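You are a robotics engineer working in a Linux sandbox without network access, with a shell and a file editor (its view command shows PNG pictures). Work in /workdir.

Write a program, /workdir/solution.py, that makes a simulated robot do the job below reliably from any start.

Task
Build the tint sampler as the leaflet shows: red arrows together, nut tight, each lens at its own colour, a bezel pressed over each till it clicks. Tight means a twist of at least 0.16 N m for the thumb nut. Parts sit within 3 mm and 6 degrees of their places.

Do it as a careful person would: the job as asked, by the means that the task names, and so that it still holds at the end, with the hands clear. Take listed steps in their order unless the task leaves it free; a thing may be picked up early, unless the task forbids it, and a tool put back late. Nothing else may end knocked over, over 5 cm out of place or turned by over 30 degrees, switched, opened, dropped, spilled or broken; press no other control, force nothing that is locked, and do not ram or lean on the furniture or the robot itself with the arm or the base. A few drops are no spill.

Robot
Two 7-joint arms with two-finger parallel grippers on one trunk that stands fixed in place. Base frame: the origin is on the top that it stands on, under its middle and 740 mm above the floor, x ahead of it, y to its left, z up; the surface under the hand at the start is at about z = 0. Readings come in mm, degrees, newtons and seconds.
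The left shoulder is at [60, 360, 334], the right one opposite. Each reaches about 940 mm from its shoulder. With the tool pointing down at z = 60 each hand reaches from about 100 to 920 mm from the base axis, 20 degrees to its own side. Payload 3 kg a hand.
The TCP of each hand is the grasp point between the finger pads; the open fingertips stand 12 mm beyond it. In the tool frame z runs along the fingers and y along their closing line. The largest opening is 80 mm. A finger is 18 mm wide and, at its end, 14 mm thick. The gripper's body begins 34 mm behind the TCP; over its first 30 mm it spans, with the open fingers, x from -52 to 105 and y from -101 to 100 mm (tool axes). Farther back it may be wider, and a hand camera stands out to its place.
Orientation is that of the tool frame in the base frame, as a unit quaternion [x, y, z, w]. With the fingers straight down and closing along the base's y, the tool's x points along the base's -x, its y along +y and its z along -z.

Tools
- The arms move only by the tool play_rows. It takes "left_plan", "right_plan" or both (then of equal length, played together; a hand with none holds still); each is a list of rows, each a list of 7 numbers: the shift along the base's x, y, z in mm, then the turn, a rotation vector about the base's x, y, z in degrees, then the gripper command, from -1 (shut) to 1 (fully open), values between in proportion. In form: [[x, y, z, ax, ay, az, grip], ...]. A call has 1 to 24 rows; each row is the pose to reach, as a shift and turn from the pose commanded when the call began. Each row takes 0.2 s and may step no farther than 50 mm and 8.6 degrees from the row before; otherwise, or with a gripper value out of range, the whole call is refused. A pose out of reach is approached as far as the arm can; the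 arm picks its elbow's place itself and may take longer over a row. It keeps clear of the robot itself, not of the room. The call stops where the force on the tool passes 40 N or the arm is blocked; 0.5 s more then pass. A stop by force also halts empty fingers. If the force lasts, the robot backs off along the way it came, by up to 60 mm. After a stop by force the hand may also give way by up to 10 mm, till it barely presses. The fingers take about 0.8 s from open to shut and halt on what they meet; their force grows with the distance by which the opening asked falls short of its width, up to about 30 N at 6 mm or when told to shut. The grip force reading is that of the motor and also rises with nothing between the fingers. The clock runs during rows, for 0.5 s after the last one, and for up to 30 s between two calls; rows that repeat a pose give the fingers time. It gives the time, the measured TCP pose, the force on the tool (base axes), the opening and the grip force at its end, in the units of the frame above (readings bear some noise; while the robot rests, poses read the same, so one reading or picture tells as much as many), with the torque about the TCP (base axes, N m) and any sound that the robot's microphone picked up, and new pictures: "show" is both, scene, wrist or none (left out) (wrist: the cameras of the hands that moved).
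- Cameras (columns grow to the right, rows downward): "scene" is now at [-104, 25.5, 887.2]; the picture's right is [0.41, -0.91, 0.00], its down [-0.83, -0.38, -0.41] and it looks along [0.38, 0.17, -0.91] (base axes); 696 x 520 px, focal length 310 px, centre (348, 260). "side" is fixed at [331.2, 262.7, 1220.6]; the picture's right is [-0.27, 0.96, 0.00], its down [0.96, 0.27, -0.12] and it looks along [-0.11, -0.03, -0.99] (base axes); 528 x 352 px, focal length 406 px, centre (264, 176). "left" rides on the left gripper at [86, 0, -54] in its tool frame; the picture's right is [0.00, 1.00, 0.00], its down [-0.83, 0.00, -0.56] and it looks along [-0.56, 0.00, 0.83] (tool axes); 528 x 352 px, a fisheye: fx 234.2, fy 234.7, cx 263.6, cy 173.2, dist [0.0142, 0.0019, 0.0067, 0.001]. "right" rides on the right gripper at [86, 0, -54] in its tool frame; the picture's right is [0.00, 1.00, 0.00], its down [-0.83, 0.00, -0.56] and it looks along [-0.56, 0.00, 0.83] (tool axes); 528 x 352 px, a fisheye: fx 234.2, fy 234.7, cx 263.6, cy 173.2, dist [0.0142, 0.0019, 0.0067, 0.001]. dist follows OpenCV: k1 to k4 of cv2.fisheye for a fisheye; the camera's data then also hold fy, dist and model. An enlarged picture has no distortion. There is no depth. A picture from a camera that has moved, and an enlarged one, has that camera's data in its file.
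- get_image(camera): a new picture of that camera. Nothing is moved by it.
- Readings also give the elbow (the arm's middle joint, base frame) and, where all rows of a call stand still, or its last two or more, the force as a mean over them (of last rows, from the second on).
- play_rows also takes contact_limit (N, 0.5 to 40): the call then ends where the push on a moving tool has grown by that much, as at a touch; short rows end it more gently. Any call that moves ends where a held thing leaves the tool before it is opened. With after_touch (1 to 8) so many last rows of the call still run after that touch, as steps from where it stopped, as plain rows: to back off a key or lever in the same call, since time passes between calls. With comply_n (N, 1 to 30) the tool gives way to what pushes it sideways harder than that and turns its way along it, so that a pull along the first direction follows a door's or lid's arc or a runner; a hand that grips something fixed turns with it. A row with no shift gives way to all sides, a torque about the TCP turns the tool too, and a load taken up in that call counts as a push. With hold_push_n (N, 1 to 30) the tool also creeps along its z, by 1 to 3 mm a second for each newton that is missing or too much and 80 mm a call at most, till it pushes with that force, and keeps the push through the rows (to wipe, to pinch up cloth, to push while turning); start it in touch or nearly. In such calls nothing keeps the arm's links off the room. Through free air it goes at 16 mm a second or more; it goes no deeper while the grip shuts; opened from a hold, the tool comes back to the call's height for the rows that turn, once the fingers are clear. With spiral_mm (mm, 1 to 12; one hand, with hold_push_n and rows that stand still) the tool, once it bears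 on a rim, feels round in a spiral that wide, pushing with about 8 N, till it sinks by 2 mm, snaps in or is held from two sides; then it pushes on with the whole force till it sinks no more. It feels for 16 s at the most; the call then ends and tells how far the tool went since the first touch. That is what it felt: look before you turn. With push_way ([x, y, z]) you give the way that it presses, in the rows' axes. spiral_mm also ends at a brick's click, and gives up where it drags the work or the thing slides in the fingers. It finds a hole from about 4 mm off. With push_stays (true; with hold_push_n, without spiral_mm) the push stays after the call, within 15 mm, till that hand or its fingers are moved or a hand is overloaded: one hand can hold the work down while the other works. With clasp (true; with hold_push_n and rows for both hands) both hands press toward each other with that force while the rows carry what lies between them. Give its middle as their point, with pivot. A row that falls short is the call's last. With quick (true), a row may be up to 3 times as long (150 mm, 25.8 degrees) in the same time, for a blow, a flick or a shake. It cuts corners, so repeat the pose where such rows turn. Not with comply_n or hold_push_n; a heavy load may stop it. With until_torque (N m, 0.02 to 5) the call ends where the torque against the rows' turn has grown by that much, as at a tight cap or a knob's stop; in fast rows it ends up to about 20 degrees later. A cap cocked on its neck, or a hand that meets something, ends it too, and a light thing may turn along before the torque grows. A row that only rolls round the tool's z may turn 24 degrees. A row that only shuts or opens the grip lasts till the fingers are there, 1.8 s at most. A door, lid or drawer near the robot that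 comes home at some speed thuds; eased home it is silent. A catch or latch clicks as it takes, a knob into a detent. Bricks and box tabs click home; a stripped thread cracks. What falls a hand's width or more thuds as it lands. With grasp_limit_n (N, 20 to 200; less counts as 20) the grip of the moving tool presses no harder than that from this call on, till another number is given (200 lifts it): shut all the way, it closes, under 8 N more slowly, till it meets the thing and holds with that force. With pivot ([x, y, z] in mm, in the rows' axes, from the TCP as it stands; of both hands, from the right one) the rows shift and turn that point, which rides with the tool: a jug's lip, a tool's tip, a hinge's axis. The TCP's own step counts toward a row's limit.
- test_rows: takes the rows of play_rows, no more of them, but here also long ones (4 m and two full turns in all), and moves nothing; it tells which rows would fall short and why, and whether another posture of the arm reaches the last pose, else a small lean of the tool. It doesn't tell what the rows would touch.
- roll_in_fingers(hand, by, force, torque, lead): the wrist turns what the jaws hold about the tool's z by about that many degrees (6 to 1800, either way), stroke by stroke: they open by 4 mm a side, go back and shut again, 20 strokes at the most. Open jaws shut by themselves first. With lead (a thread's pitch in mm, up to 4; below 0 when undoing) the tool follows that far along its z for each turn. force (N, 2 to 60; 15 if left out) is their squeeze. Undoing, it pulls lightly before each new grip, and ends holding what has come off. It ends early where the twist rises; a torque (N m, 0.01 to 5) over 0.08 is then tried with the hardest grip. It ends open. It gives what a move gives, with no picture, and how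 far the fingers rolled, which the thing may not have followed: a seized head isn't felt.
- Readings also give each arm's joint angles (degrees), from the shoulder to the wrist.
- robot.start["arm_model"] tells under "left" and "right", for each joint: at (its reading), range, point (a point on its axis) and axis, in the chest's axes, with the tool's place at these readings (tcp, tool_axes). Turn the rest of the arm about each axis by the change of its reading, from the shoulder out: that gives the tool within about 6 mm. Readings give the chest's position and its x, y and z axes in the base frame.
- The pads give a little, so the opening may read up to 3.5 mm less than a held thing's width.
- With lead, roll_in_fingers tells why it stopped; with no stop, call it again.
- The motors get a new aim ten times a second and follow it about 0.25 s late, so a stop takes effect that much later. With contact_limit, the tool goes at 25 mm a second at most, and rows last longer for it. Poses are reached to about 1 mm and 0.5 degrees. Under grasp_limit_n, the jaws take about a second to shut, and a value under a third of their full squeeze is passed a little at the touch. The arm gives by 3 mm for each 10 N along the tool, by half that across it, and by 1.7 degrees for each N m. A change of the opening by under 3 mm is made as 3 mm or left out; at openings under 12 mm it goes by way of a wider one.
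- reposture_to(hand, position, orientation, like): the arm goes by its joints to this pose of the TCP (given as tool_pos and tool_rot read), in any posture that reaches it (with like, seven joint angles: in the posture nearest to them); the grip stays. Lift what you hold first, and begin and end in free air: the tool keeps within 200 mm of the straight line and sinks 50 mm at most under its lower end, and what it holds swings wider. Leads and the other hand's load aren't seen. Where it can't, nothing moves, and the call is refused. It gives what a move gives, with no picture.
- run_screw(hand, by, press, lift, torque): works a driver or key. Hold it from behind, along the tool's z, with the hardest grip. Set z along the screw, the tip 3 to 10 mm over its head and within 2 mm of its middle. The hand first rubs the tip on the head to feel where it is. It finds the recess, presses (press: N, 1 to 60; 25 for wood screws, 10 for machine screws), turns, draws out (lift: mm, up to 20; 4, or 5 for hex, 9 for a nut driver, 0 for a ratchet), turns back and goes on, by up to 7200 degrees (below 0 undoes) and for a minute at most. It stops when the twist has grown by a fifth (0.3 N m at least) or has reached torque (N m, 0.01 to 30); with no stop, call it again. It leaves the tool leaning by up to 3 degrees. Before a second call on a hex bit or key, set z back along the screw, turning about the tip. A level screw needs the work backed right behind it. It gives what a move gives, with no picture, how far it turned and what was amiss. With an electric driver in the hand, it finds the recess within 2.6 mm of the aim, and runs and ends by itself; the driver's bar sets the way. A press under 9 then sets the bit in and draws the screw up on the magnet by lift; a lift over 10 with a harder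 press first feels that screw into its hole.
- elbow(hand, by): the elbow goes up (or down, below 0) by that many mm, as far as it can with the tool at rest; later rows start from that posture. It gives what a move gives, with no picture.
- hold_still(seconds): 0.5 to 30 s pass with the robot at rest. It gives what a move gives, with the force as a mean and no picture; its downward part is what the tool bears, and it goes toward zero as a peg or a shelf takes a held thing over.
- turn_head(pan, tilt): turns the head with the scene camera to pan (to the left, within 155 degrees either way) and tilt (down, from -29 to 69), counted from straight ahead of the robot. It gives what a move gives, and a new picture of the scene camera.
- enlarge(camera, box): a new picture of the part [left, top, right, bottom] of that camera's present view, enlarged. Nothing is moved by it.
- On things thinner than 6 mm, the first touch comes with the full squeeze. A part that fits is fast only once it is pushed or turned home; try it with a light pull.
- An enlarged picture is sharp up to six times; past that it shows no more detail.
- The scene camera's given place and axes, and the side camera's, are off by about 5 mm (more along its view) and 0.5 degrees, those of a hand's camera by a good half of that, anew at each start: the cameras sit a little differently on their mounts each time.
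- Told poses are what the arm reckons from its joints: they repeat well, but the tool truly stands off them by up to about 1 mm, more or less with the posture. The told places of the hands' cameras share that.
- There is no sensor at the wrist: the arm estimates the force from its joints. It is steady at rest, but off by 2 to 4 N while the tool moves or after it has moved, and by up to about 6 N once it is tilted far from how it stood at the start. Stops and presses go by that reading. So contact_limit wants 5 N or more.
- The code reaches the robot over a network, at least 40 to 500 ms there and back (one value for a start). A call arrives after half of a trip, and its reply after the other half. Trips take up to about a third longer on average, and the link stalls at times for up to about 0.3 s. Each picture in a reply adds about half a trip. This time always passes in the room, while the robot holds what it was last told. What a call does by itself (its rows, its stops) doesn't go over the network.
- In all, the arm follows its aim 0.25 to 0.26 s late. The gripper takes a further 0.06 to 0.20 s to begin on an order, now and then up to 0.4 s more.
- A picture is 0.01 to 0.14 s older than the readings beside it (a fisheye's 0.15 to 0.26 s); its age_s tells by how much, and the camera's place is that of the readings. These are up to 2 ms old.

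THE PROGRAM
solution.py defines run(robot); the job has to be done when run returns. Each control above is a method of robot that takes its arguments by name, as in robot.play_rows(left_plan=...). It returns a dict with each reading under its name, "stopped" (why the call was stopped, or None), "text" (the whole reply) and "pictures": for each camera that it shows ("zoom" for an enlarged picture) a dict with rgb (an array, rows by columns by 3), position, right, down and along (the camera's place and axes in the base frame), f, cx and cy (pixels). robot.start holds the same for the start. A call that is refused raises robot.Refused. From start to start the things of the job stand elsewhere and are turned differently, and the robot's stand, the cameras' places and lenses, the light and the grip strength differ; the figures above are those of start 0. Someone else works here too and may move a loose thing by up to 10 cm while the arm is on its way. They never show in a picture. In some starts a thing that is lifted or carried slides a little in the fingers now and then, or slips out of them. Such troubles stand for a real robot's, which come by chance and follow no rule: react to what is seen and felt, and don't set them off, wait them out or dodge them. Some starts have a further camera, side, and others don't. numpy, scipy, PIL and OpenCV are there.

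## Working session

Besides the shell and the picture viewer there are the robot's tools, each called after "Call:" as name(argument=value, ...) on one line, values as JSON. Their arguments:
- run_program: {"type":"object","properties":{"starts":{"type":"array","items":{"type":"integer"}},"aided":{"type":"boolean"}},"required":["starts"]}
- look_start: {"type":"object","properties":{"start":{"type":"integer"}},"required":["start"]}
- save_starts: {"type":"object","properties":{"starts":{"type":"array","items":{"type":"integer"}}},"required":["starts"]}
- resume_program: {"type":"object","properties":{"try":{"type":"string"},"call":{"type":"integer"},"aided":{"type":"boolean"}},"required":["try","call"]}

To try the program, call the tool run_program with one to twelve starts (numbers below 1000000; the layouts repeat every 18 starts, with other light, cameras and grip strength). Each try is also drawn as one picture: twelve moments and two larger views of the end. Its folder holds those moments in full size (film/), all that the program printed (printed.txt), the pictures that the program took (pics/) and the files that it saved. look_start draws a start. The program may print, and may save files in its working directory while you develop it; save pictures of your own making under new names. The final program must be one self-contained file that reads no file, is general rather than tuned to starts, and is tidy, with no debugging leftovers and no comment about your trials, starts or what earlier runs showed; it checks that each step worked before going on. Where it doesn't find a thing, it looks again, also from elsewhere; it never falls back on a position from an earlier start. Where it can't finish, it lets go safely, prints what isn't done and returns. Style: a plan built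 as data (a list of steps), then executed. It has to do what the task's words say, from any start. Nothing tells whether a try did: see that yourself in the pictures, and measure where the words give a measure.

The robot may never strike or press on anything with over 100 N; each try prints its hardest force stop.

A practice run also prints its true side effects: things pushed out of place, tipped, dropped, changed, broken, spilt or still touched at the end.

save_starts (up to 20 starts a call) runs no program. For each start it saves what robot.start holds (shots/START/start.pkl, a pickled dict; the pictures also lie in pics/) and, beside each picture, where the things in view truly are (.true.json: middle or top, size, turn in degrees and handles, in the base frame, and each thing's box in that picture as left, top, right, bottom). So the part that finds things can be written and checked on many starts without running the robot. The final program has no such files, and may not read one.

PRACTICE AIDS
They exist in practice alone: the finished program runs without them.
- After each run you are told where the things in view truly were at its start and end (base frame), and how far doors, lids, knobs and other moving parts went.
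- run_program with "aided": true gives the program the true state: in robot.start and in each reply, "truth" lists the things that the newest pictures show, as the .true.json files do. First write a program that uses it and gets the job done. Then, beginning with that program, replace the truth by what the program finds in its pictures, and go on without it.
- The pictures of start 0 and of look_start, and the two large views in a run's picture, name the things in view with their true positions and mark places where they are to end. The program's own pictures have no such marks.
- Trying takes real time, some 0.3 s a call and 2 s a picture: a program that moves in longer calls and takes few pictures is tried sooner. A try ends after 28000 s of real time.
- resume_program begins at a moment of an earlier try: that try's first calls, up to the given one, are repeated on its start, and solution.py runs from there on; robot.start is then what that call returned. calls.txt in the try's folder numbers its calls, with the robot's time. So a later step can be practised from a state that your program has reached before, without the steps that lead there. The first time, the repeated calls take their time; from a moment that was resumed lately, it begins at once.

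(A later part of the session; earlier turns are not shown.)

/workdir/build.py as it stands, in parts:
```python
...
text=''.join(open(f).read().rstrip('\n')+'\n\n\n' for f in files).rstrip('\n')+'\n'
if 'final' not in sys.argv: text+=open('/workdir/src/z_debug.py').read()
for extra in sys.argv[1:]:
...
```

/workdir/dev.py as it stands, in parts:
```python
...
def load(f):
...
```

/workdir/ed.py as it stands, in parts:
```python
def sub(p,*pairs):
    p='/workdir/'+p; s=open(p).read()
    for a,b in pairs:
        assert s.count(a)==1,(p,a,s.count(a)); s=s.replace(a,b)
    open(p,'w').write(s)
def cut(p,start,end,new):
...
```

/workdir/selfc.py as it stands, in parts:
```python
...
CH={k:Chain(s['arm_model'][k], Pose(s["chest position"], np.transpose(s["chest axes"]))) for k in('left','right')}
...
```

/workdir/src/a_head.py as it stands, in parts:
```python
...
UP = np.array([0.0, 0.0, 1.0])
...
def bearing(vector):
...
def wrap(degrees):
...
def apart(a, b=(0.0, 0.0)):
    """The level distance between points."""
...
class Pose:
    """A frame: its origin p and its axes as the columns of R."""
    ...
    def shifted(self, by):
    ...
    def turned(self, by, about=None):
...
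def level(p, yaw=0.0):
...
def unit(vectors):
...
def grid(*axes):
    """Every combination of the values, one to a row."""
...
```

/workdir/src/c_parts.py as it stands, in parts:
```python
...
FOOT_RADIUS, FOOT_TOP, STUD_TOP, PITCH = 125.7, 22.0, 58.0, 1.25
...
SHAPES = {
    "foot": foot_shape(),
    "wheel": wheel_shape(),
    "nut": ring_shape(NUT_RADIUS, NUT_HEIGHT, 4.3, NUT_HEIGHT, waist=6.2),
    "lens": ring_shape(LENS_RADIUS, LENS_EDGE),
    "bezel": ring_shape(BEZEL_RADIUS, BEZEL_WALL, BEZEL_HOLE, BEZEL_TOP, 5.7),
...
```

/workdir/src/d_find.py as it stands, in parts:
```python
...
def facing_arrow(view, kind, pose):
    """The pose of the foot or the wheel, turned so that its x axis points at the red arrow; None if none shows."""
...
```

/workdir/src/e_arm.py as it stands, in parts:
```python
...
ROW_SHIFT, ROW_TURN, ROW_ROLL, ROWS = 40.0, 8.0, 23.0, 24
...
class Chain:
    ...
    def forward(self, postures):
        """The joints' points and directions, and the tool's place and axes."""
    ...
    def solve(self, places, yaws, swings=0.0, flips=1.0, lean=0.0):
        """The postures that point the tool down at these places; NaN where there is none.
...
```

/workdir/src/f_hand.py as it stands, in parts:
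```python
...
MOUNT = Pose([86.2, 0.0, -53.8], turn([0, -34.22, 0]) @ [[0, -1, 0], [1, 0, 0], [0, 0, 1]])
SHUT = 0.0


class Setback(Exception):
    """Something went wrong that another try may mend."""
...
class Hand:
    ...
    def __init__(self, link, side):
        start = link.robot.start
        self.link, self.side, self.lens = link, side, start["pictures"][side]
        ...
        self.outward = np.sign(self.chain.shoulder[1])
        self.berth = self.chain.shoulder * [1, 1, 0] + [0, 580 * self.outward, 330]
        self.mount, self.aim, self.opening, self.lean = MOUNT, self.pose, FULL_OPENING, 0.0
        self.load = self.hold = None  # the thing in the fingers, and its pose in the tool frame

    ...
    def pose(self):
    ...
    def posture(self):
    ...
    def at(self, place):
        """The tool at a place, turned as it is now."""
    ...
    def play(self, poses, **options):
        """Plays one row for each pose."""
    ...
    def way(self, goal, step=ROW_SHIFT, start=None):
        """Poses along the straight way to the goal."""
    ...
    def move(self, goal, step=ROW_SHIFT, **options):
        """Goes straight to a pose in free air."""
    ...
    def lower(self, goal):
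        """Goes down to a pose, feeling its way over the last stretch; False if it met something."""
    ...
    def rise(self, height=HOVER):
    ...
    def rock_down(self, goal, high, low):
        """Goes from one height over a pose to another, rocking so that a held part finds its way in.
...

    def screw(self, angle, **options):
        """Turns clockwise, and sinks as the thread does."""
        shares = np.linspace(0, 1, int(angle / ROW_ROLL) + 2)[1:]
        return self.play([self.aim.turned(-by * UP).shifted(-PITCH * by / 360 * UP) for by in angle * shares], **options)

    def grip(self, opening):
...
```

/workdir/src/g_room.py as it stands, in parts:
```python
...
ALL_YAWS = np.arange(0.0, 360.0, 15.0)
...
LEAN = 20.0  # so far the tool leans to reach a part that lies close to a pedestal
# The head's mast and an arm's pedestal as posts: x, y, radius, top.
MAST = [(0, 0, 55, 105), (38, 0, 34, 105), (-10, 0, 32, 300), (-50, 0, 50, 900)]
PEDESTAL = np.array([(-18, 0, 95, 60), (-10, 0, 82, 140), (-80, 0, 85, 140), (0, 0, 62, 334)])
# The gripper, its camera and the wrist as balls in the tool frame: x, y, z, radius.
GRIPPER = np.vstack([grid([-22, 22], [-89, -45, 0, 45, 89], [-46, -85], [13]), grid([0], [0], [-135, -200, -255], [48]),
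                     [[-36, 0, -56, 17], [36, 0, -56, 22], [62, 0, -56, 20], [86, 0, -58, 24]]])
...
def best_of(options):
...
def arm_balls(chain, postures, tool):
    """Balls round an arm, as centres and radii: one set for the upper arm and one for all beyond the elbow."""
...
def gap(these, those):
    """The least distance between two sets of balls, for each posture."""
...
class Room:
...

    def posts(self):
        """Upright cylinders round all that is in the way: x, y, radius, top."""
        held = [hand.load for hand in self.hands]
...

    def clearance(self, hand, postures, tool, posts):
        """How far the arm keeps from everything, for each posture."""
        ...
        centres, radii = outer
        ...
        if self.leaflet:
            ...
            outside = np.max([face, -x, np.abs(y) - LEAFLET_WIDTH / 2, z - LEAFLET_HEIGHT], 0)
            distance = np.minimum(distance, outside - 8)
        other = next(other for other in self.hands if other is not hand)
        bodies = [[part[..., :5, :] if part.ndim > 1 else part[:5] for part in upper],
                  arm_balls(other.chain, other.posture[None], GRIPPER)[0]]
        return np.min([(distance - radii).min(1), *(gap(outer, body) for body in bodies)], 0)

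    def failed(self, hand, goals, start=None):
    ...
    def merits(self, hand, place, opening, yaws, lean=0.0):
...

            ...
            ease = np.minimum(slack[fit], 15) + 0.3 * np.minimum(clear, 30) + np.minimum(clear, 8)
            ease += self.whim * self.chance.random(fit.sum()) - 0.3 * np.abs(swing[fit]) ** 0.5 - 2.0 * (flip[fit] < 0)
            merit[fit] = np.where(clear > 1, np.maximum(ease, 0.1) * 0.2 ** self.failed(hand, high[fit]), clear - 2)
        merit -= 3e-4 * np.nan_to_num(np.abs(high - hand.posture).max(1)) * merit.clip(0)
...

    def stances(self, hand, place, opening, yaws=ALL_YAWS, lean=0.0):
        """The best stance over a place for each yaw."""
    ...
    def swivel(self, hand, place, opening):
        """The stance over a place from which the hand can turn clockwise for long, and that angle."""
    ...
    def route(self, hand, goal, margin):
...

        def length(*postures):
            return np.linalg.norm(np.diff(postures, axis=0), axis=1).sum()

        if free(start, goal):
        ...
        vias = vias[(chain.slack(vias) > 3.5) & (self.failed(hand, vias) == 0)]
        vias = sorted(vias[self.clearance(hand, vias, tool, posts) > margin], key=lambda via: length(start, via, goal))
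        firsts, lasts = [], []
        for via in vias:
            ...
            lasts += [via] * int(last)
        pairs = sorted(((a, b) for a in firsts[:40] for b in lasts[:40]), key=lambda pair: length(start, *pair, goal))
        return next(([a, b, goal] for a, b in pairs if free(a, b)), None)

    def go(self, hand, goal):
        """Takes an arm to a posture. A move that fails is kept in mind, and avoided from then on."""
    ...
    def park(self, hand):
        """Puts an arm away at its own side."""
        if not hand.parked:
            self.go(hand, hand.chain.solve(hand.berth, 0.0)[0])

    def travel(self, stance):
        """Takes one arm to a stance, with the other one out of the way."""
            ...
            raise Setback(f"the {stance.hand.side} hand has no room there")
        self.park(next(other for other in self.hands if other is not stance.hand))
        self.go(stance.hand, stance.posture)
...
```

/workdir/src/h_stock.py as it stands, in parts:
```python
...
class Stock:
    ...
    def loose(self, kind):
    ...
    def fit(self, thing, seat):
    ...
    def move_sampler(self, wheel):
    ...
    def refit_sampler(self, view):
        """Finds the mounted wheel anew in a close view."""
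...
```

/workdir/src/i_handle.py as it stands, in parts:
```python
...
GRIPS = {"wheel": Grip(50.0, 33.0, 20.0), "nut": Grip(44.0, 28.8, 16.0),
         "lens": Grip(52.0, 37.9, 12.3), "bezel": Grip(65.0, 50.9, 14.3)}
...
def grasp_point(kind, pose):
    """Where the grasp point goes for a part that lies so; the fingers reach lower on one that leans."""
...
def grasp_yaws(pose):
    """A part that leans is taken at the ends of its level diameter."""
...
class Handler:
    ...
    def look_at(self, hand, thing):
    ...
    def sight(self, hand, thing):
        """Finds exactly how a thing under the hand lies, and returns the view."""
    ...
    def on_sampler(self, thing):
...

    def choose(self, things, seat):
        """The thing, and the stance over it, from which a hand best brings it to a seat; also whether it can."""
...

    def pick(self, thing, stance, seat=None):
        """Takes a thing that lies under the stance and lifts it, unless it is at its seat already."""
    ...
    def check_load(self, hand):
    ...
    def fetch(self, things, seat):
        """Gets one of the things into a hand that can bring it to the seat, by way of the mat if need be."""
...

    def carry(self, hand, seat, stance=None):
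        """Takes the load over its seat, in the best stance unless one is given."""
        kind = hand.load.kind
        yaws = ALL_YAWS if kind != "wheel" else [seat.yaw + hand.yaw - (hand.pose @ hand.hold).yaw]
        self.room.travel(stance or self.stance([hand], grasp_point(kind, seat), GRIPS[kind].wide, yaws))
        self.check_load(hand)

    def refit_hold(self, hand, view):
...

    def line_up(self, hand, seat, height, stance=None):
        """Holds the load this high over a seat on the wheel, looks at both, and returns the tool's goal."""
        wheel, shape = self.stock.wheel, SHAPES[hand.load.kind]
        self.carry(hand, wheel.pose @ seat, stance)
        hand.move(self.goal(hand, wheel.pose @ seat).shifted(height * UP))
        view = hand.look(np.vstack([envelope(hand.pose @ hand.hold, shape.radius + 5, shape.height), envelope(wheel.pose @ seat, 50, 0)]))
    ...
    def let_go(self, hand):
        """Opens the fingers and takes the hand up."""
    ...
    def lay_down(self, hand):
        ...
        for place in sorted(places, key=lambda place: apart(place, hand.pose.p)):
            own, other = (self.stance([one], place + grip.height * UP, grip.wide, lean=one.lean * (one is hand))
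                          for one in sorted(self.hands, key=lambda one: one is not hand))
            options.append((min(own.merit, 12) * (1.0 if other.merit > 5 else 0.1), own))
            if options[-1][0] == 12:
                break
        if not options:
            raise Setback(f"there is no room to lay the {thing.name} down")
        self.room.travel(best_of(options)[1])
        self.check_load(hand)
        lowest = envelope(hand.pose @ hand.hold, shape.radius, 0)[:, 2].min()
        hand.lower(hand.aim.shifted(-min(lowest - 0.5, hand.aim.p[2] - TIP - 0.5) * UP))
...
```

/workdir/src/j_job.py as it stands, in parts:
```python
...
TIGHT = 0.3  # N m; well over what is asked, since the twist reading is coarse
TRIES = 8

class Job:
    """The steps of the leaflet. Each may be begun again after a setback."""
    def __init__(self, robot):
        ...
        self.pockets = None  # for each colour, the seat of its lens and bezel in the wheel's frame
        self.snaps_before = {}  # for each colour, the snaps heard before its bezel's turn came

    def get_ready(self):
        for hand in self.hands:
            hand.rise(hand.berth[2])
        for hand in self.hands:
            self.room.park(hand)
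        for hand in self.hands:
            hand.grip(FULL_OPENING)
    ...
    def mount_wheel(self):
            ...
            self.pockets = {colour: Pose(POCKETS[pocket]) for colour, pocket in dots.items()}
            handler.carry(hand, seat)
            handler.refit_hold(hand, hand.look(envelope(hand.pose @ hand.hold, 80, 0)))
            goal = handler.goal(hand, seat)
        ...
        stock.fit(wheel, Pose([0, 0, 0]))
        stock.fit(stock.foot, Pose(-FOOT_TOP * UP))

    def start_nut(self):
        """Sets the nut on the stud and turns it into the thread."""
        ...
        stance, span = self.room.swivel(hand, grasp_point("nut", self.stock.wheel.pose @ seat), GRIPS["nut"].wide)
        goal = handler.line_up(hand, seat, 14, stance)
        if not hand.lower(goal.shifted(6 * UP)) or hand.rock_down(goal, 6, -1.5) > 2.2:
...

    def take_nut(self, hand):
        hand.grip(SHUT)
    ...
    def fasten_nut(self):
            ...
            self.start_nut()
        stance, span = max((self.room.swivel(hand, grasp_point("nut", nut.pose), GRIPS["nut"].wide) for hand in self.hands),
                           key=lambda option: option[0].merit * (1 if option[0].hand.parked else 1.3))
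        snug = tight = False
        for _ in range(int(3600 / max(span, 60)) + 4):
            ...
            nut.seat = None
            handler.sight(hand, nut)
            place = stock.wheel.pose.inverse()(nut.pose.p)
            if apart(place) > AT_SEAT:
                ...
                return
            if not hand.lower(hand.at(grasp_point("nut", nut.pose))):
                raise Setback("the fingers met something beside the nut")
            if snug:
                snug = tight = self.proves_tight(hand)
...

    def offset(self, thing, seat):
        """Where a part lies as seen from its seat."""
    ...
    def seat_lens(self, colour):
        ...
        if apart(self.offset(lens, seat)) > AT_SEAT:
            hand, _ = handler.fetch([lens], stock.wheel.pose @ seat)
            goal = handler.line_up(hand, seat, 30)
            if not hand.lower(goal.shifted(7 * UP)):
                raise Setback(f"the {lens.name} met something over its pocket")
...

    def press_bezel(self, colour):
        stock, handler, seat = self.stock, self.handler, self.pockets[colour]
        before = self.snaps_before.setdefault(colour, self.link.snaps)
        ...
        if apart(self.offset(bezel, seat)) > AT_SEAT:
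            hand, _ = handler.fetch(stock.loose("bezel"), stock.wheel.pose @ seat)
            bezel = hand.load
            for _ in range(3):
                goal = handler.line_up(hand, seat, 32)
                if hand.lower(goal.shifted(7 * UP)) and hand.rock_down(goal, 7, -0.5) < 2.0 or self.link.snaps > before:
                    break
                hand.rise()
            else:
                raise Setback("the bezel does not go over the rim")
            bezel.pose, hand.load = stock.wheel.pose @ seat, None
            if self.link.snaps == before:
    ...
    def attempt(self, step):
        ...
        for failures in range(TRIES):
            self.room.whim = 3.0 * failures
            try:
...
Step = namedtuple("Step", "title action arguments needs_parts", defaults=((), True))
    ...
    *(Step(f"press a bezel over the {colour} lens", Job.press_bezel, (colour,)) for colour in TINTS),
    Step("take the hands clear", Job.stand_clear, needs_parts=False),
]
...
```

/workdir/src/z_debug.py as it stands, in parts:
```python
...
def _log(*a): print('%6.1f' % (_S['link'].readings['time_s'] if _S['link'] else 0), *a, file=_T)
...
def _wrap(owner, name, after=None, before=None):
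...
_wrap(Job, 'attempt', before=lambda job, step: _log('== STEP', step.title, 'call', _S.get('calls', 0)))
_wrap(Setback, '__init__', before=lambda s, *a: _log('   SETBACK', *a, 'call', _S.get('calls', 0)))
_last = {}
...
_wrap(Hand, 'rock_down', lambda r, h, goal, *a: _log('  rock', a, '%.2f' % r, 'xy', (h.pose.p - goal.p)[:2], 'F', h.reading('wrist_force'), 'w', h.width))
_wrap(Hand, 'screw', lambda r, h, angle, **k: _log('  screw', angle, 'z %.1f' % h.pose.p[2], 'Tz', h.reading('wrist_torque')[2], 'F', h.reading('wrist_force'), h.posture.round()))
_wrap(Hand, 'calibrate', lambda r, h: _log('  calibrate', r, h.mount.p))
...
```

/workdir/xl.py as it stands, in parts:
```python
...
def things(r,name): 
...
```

```bash
cd /workdir; cp -r src /tmp/src_036; cat > /tmp/e.py <<'EOF'
import sys; sys.path.insert(0,'/workdir')
from ed import *
sub('src/f_hand.py',
('''SHUT = 0.0
''','''SHUT = 0.0
# A parked arm points outward, with its shoulder's housing turned out of the other hand's way.
BERTH = np.array([-135.0, 14.0, 48.0, 106.0, -11.0, 64.0, -84.0])
'''),
('''        self.berth = self.chain.shoulder * [1, 1, 0] + [0, 580 * self.outward, 330]
''','''        self.berth = self.chain.forward(BERTH[None])[2][0]
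'''),
('''    def screw(self, angle, **options):
        """Turns clockwise, and sinks as the thread does."""
        shares = np.linspace(0, 1, int(angle / ROW_ROLL) + 2)[1:]
        return self.play([self.aim.turned(-by * UP).shifted(-PITCH * by / 360 * UP) for by in angle * shares], **options)
''','''    def screw(self, angle, pitch=PITCH, step=ROW_ROLL, **options):
        """Turns clockwise, and sinks as a thread of this pitch does."""
        turns = np.linspace(0, angle, int(angle / step) + 2)[1:]
        return self.play([self.aim.turned(-by * UP).shifted(-pitch * by / 360 * UP) for by in turns], **options)
'''))
sub('src/g_room.py',
('''# The head's mast and an arm's pedestal as posts: x, y, radius, top.
''','''BINS, BINS_TOP, WALL = 110.0, 220.0, 200.0  # the bins and the bench's back wall begin so far behind the leaflet
SHYNESS = 45.0  # the robot refuses to bring one arm nearer than this to the other
# The head's mast and an arm's pedestal as posts: x, y, radius, top. The column includes the robot's own margin.
'''),
("[(-18, 0, 95, 60), (-10, 0, 82, 140), (-80, 0, 85, 140), (0, 0, 62, 334)]","[(-18, 0, 95, 60), (-80, 0, 85, 140), (0, 0, 98, 334)]"),
("grid([-22, 22], [-89","grid([-18, 22], [-89"),
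('''            distance = np.minimum(distance, outside - 8)
        other = next(other for other in self.hands if other is not hand)
        bodies = [[part[..., :5, :] if part.ndim > 1 else part[:5] for part in upper],
                  arm_balls(other.chain, other.posture[None], GRIPPER)[0]]
        return np.min([(distance - radii).min(1), *(gap(outer, body) for body in bodies)], 0)
''','''            rear = self.leaflet.p[0] + np.where((y > 0) & (z < BINS_TOP), BINS, WALL)
            distance = np.min([distance, outside - 8, rear - centres[..., 0]], 0)
        own = upper[0][:, :5], upper[1][:5]
        parked = arm_balls(self.other(hand).chain, BERTH[None], GRIPPER)[0]
        return np.min([(distance - radii).min(1), gap(outer, own), gap(outer, parked) - SHYNESS], 0)
'''),
('''    def posts(self):
''','''    def other(self, hand):
        return next(other for other in self.hands if other is not hand)

    def posts(self):
'''),
('''            ease += self.whim * self.chance.random(fit.sum()) - 0.3 * np.abs(swing[fit]) ** 0.5 - 2.0 * (flip[fit] < 0)
''','''            ease -= 0.3 * np.abs(swing[fit]) ** 0.5 + 2.0 * (flip[fit] < 0)
            ease *= 1 - self.whim * self.chance.random(fit.sum())
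'''),
('''        vias = sorted(vias[self.clearance(hand, vias, tool, posts) > margin], key=lambda via: length(start, via, goal))
''','''        vias = sorted(vias[self.clearance(hand, vias, tool, posts) > margin], key=lambda via: cost(start, via, goal))
'''),
('''        def length(*postures):
            return np.linalg.norm(np.diff(postures, axis=0), axis=1).sum()
''','''        def cost(*postures):
            """A short way is best, and a low one with a load."""
            height = chain.forward(np.array(postures))[2][:, 2].max() if hand.load else 0.0
            return np.linalg.norm(np.diff(postures, axis=0), axis=1).sum() + 0.7 * height
'''),
("key=lambda pair: length(start, *pair, goal))","key=lambda pair: cost(start, *pair, goal))"),
("self.go(hand, hand.chain.solve(hand.berth, 0.0)[0])","self.go(hand, BERTH)"),
("self.park(next(other for other in self.hands if other is not stance.hand))","self.park(self.other(stance.hand))"))

cut('src/i_handle.py','    def choose(','    def pick(','''    def reaches(self, kind, seat):
        """How well the better hand gets a part to a seat, at either of two yaws that lie next to each other."""
        place, opening = grasp_point(kind, seat), GRIPS[kind].wide
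        merits = [[stance.merit for stance in self.room.stances(hand, place, opening)] for hand in self.hands]
        return np.reshape(merits, (2, -1, 2)).max(1).min(1).max()

    def choose(self, things, seat):
        """The thing, and the stance over it, from which a hand best brings it to a seat; also whether it can."""
        kind, room = things[0].kind, self.room
        goal, opening = grasp_point(kind, seat), GRIPS[kind].wide
        puts = {hand: room.stances(hand, goal, opening) for hand in self.hands}
        options = []
        for thing in things:
            place, yaws = grasp_point(kind, thing.pose), grasp_yaws(thing.pose)
            urgency = 1000 if self.on_sampler(thing) else 1
            takes = {hand: room.stances(hand, place, opening, yaws) for hand in self.hands}
            for hand in self.hands:
                ends = [best_of(puts[hand])] * len(yaws)
                if kind == "wheel":
                    ends = room.stances(hand, goal, opening, yaws + seat.yaw - thing.pose.yaw)
                for take, put in zip(takes[hand], ends):
                    both = min(take.merit, put.merit) + 0.1 * (take.merit + put.merit)
                    merit = both * (1 if hand.parked else 1.6) if put.merit > 0 else 0.1 * take.merit
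                    options.append((merit * urgency if take.merit > 0 else -1, thing, take, put.merit > 0))
            if kind != "wheel" and max(best_of(stances).merit for stances in takes.values()) < 12:
                take = best_of([best_of(room.stances(hand, place, opening, yaws, LEAN)) for hand in self.hands])
                options.append((0.3 * take.merit, thing, take, False))
        return best_of(options)[1:]

''')
sub('src/i_handle.py',
('''    def carry(self, hand, seat, stance=None):
        """Takes the load over its seat, in the best stance unless one is given."""
        kind = hand.load.kind
        yaws = ALL_YAWS if kind != "wheel" else [seat.yaw + hand.yaw - (hand.pose @ hand.hold).yaw]
        self.room.travel(stance or self.stance([hand], grasp_point(kind, seat), GRIPS[kind].wide, yaws))
        self.check_load(hand)
''','''    def over(self, hand, seat, yaws=ALL_YAWS):
        """The best stance from which a hand sets its load on a seat."""
        return self.stance([hand], grasp_point(hand.load.kind, seat), GRIPS[hand.load.kind].wide, yaws)

    def carry(self, stance):
        self.check_load(self.room.travel(stance))
'''),
('''    def line_up(self, hand, seat, height, stance=None):
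        """Holds the load this high over a seat on the wheel, looks at both, and returns the tool's goal."""
        wheel, shape = self.stock.wheel, SHAPES[hand.load.kind]
        self.carry(hand, wheel.pose @ seat, stance)
''','''    def line_up(self, stance, seat, height):
        """Holds the load this high over a seat on the wheel, looks at both, and returns the tool's goal."""
        hand, wheel, shape = stance.hand, self.stock.wheel, SHAPES[stance.hand.load.kind]
        self.carry(stance)
'''),
('''            own, other = (self.stance([one], place + grip.height * UP, grip.wide, lean=one.lean * (one is hand))
                          for one in sorted(self.hands, key=lambda one: one is not hand))
            options.append((min(own.merit, 12) * (1.0 if other.merit > 5 else 0.1), own))
            if options[-1][0] == 12:
                break
''','''            own = self.stance([hand], place + grip.height * UP, grip.wide, lean=hand.lean)
            other = self.stance([self.room.other(hand)], place + grip.height * UP, grip.wide)
            options.append((min(own.merit, 18) * np.clip(other.merit / 18, 0.1, 1), own))
            if options[-1][0] == 18:
                break
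'''),
('''        self.room.travel(best_of(options)[1])
        self.check_load(hand)
''','''        self.carry(best_of(options)[1])
'''))
sub('src/j_job.py',
("TRIES = 8","TRIES = 12"),
('''        self.snaps_before = {}''','''        self.home = None  # the yaw at which the sampler stood at first
        self.snaps_before = {}'''),
('''            hand.rise(hand.berth[2])
''','''            hand.rise(hand.berth[2])
            reach = (hand.pose.p - hand.chain.shoulder) * [1, 1, 0]
            hand.move(hand.pose.shifted(unit(reach) * min(440 - apart(reach), 0)))
'''),
('''            handler.carry(hand, seat)
''','''            handler.carry(handler.over(hand, seat, [seat.yaw + hand.yaw - (hand.pose @ hand.hold).yaw]))
'''),
('''        stock.fit(stock.foot, Pose(-FOOT_TOP * UP))
''','''        stock.fit(stock.foot, Pose(-FOOT_TOP * UP))
        self.home = seat.yaw
'''),
("goal = handler.line_up(hand, seat, 14, stance)","goal = handler.line_up(stance, seat, 14)"),
('''        stance, span = max((self.room.swivel(hand, grasp_point("nut", nut.pose), GRIPS["nut"].wide) for hand in self.hands),
                           key=lambda option: option[0].merit * (1 if option[0].hand.parked else 1.3))
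''','''        stance, span = self.over_nut()
'''),
('''            handler.sight(hand, nut)
            place''','''            stock.refit_sampler(handler.sight(hand, nut))
            place'''),
('''            if not hand.lower(hand.at(grasp_point("nut", nut.pose))):
                raise Setback("the fingers met something beside the nut")
''','''            self.straddle_nut(hand)
'''),
('''    def take_nut(self, hand):''','''    def over_nut(self):
        """The best stance for turning the nut, and the angle that it allows."""
        swivels = [self.room.swivel(hand, grasp_point("nut", self.stock.nut.pose), GRIPS["nut"].wide) for hand in self.hands]
        return max(swivels, key=lambda swivel: swivel[0].merit * (1 if swivel[0].hand.parked else 1.3))

    def straddle_nut(self, hand):
        if not hand.lower(hand.at(grasp_point("nut", self.stock.nut.pose))):
            raise Setback("the fingers met something beside the nut")

    def take_nut(self, hand):'''),
('''    def offset(self, thing, seat):''','''    def turn_sampler(self, yaw):
        """Lifts the sampler a little by its nut, and sets it down again at this yaw."""
        stock, handler = self.stock, self.handler
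        for _ in range(4):
            if abs(wrap(stock.wheel.pose.yaw - yaw)) < 10:
                return
            stance, span = self.over_nut()
            hand = self.room.travel(stance)
            hand.grip(GRIPS["nut"].wide)
            stock.refit_sampler(handler.look_at(hand, stock.nut))
            self.straddle_nut(hand)
            self.take_nut(hand)
            low, before = hand.aim, hand.yaw
            if not hand.play(hand.way(low.shifted(10 * UP), 2.0))["stopped"]:
                hand.screw(min((stock.wheel.pose.yaw - yaw) % 360, span, 180), pitch=0.0, step=ROW_TURN)
            stock.move_sampler(stock.wheel.pose.turned((hand.yaw - before) * UP))
            hand.play(hand.way(Pose(low.p, hand.aim.R), 1.5))
            handler.let_go(hand)
            view = handler.look_at(hand, stock.wheel)
            stock.refit_sampler(view)
            stock.move_sampler(facing_arrow(view, "wheel", stock.wheel.pose) or stock.wheel.pose)
        raise Setback("the sampler does not turn")

    def bring_within_reach(self, kind, seat):
        """Turns the sampler if a pocket lies where no hand can work."""
        stock, options = self.stock, []
        wheel = stock.wheel.pose
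        for yaw in (wheel.yaw, *(self.home + np.array([0, 180, 90, 270]))):
            stock.move_sampler(level(wheel.p, yaw))
            options.append((min(self.handler.reaches(kind, stock.wheel.pose @ seat), 10), yaw))
            if options[-1][0] == 10:
                break
        stock.move_sampler(wheel)
        self.turn_sampler(best_of(options)[1])

    def turn_sampler_back(self):
        self.turn_sampler(self.home)

    def offset(self, thing, seat):'''),
('''            hand, _ = handler.fetch([lens], stock.wheel.pose @ seat)
            goal = handler.line_up(hand, seat, 30)
''','''            self.bring_within_reach("lens", seat)
            hand, _ = handler.fetch([lens], stock.wheel.pose @ seat)
            goal = handler.line_up(handler.over(hand, stock.wheel.pose @ seat), seat, 30)
'''),
('''    def press_bezel(self, colour):
''','''    def set_on_rim(self, hand, seat, snaps):
        """Gets the held bezel over a pocket's rim, and returns the tool's goal. It fits at one yaw in thirty degrees."""
        yaws = ALL_YAWS
        for twist in (15, 7, 15, 15, 0):
            goal = self.handler.line_up(self.handler.over(hand, self.stock.wheel.pose @ seat, yaws), seat, 32)
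            if hand.lower(goal.shifted(7 * UP)) and hand.rock_down(goal, 7, -0.5) < 1.7 or self.link.snaps > snaps:
                return goal
            hand.rise()
            yaws = goal.yaw + twist + np.arange(0.0, 360.0, 30.0)
        raise Setback("the bezel does not go over the rim")

    def press_bezel(self, colour):
'''),
('''            hand, _ = handler.fetch(stock.loose("bezel"), stock.wheel.pose @ seat)
            bezel = hand.load
            for _ in range(3):
                goal = handler.line_up(hand, seat, 32)
                if hand.lower(goal.shifted(7 * UP)) and hand.rock_down(goal, 7, -0.5) < 2.0 or self.link.snaps > before:
                    break
                hand.rise()
            else:
                raise Setback("the bezel does not go over the rim")
''','''            self.bring_within_reach("bezel", seat)
            hand, _ = handler.fetch(stock.loose("bezel"), stock.wheel.pose @ seat)
            bezel, goal = hand.load, self.set_on_rim(hand, seat, before)
'''),
("self.room.whim = 3.0 * failures","self.room.whim = min(0.1 * failures, 0.5)"),
('''    Step("take the hands clear"''','''    Step("leave the sampler facing as it did", Job.turn_sampler_back),
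    Step("take the hands clear"'''))
sub('src/z_debug.py',("lambda r, h, angle, **k: _log('  screw'","lambda r, h, angle, *a, **k: _log('  screw'"),
("_wrap(Setback, '__init__', before=lambda s, *a: _log('   SETBACK', *a, 'call', _S.get('calls', 0)))",
"""def _dump(*a):
    job = _S.get('job')
    if job: _pk.dump(dict(things=[(t.kind, t.colour, t.pose and (t.pose.p, t.pose.R), t.seat and (t.seat.p, t.seat.R)) for t in job.room.things], leaflet=job.room.leaflet and (job.room.leaflet.p, job.room.leaflet.R), readings={k: v for k, v in job.link.readings.items() if k != 'pictures'}, bare=job.stock.bare, loads=[h.load and (job.room.things.index(h.load), h.hold.p, h.hold.R) for h in job.hands]), open('s%03d.pkl' % _S.get('calls', 0), 'wb'))
_wrap(Job, 'attempt', before=lambda job, step: _S.update(job=job))
_wrap(Setback, '__init__', before=lambda s, *a: (_log('   REFUSED' if isinstance(s, Refusal) else '   SETBACK', *a, 'call', _S.get('calls', 0)), isinstance(s, Refusal) or _dump()))"""))
EOF
python /tmp/e.py && python build.py && cat t10.py && python - <<'EOF'
exec(open('/workdir/selfc.py').read())
for c in CH.values():
    p,d,P,R=c.forward(BERTH[None]); print(P,Pose(P[0],R[0]).tilt,bearing(R[0,:,0]),p[0,3])
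EOF
```

```text
1762 lines
exec(open('xcommon.py').read())
from lay import layout
from t3 import FR
import time,sys
BZ=json.load(open('bezels.json'))
def fake(i):
    job=Job(FR(i)); job.link.readings=dict(job.link.readings); L=layout(i); st=job.stock
    for h in job.hands:
        def tp(q,h=h):
            r=job.link.readings; r[h.side+'_joint angles']=q; _,_,p,R=h.chain.forward(q[None]); r[h.side+'_tool_pos']=p[0]; r[h.side+'_tool_rot']=Rotation.from_matrix(R[0]).as_quat(); h.n=getattr(h,'n',0)+1; h.lean=h.pose.tilt; h.aim=h.pose
        h.take_posture=tp
        tp(h.chain.solve([*h.pose.p[:2],max(330,h.pose.p[2])],h.yaw)[0])
    for h in job.hands: job.room.park(h)
    pic=job.link.readings['pictures']['scene']; job.room.leaflet=find_leaflet(View(pic,told_camera(pic))).pose
    lv_=lambda r,z:level([r[0],r[1],z],r[3]-90 if len(r)>3 else 0)
    st.foot.pose=lv_(L['foot'][0],0); st.wheel.pose=lv_(L['wheel'][0],0); st.nut.pose=lv_(L['nut'][0],0)
    for t,r in zip(st.lenses.values(),L['lens']): t.pose=lv_(r,20); job.room.things.append(Thing('peg',pose=lv_(r,0)))
    for t,r in zip(st.bezels,BZ[str(i)]): t.pose=lv_(r,0)
    return job
def one(i):
    job=fake(i); st,H,room=job.stock,job.handler,job.room; out=[]; t0=time.time()
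    def do(things,seat):
        thing,take,direct=H.choose(things,seat); h=take.hand; h.n=0; tag='%s%s%.0f'%(thing.kind[0],h.side[0].upper(),take.merit)
        try:
            room.travel(take); h.load=thing; g=grasp_point(thing.kind,thing.pose); h.hold=Pose(g,h.pose.R).inverse()@thing.pose
            job.link.readings[h.side+'_width']=GRIPS[thing.kind].width
            if direct:
                o=room.travel
                def tr(s): out.append(tag+'/%.0f'%s.merit); return o(s)
                room.travel=tr
                try: H.carry(h,seat)
                finally: room.travel=o
                if h.n>3: out[-1]+='(%d)'%h.n
            else: out.append(tag+'/RELAY%s'%thing.pose.p[:2].round()+'lean'*(h.lean>5))
        except Setback as e: out.append(tag+' FAIL[%s %s]'%(thing.pose.p.round(),e))
        h.load=None; thing.pose=seat; return thing
    W=st.foot.pose.shifted(22*UP); do([st.wheel],W); st.fit(st.wheel,Pose([0,0,0]))
    do([st.nut],W.shifted(32*UP))
    for h in job.hands:
        s,span=room.swivel(h,W.p+48*UP,44); out.append('sw%.0f:%d'%(s.merit,span))
    for k,t in enumerate(st.lenses.values()):
        if t.pose: do([t],W@Pose(POCKETS[k]))
    B=[b for b in st.bezels if b.pose]
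    for k in range(len(B)): B.remove(do(B,W@Pose(POCKETS[k])))
    import re
    keep=[o for o in out if not re.fullmatch(r'\w\w(1[5-9]|[23]\d)/(1[5-9]|[23]\d)',o)]
    return '%d %.0fs '%(i,time.time()-t0)+' '.join(keep)
if __name__=='__main__':
    from multiprocessing import Pool
    for r in Pool().imap(one,list(map(int,sys.argv[1:])) or range(18)): print(r)
[[ 54.36 967.   332.6 ]] 1.0608554888854493 179.15151176786623 [ 11.45 495.11 627.33]
[[  54.29 -967.49  332.56]] 1.052312792662128 -179.15324552670901 [  11.43 -495.52  627.28]
```

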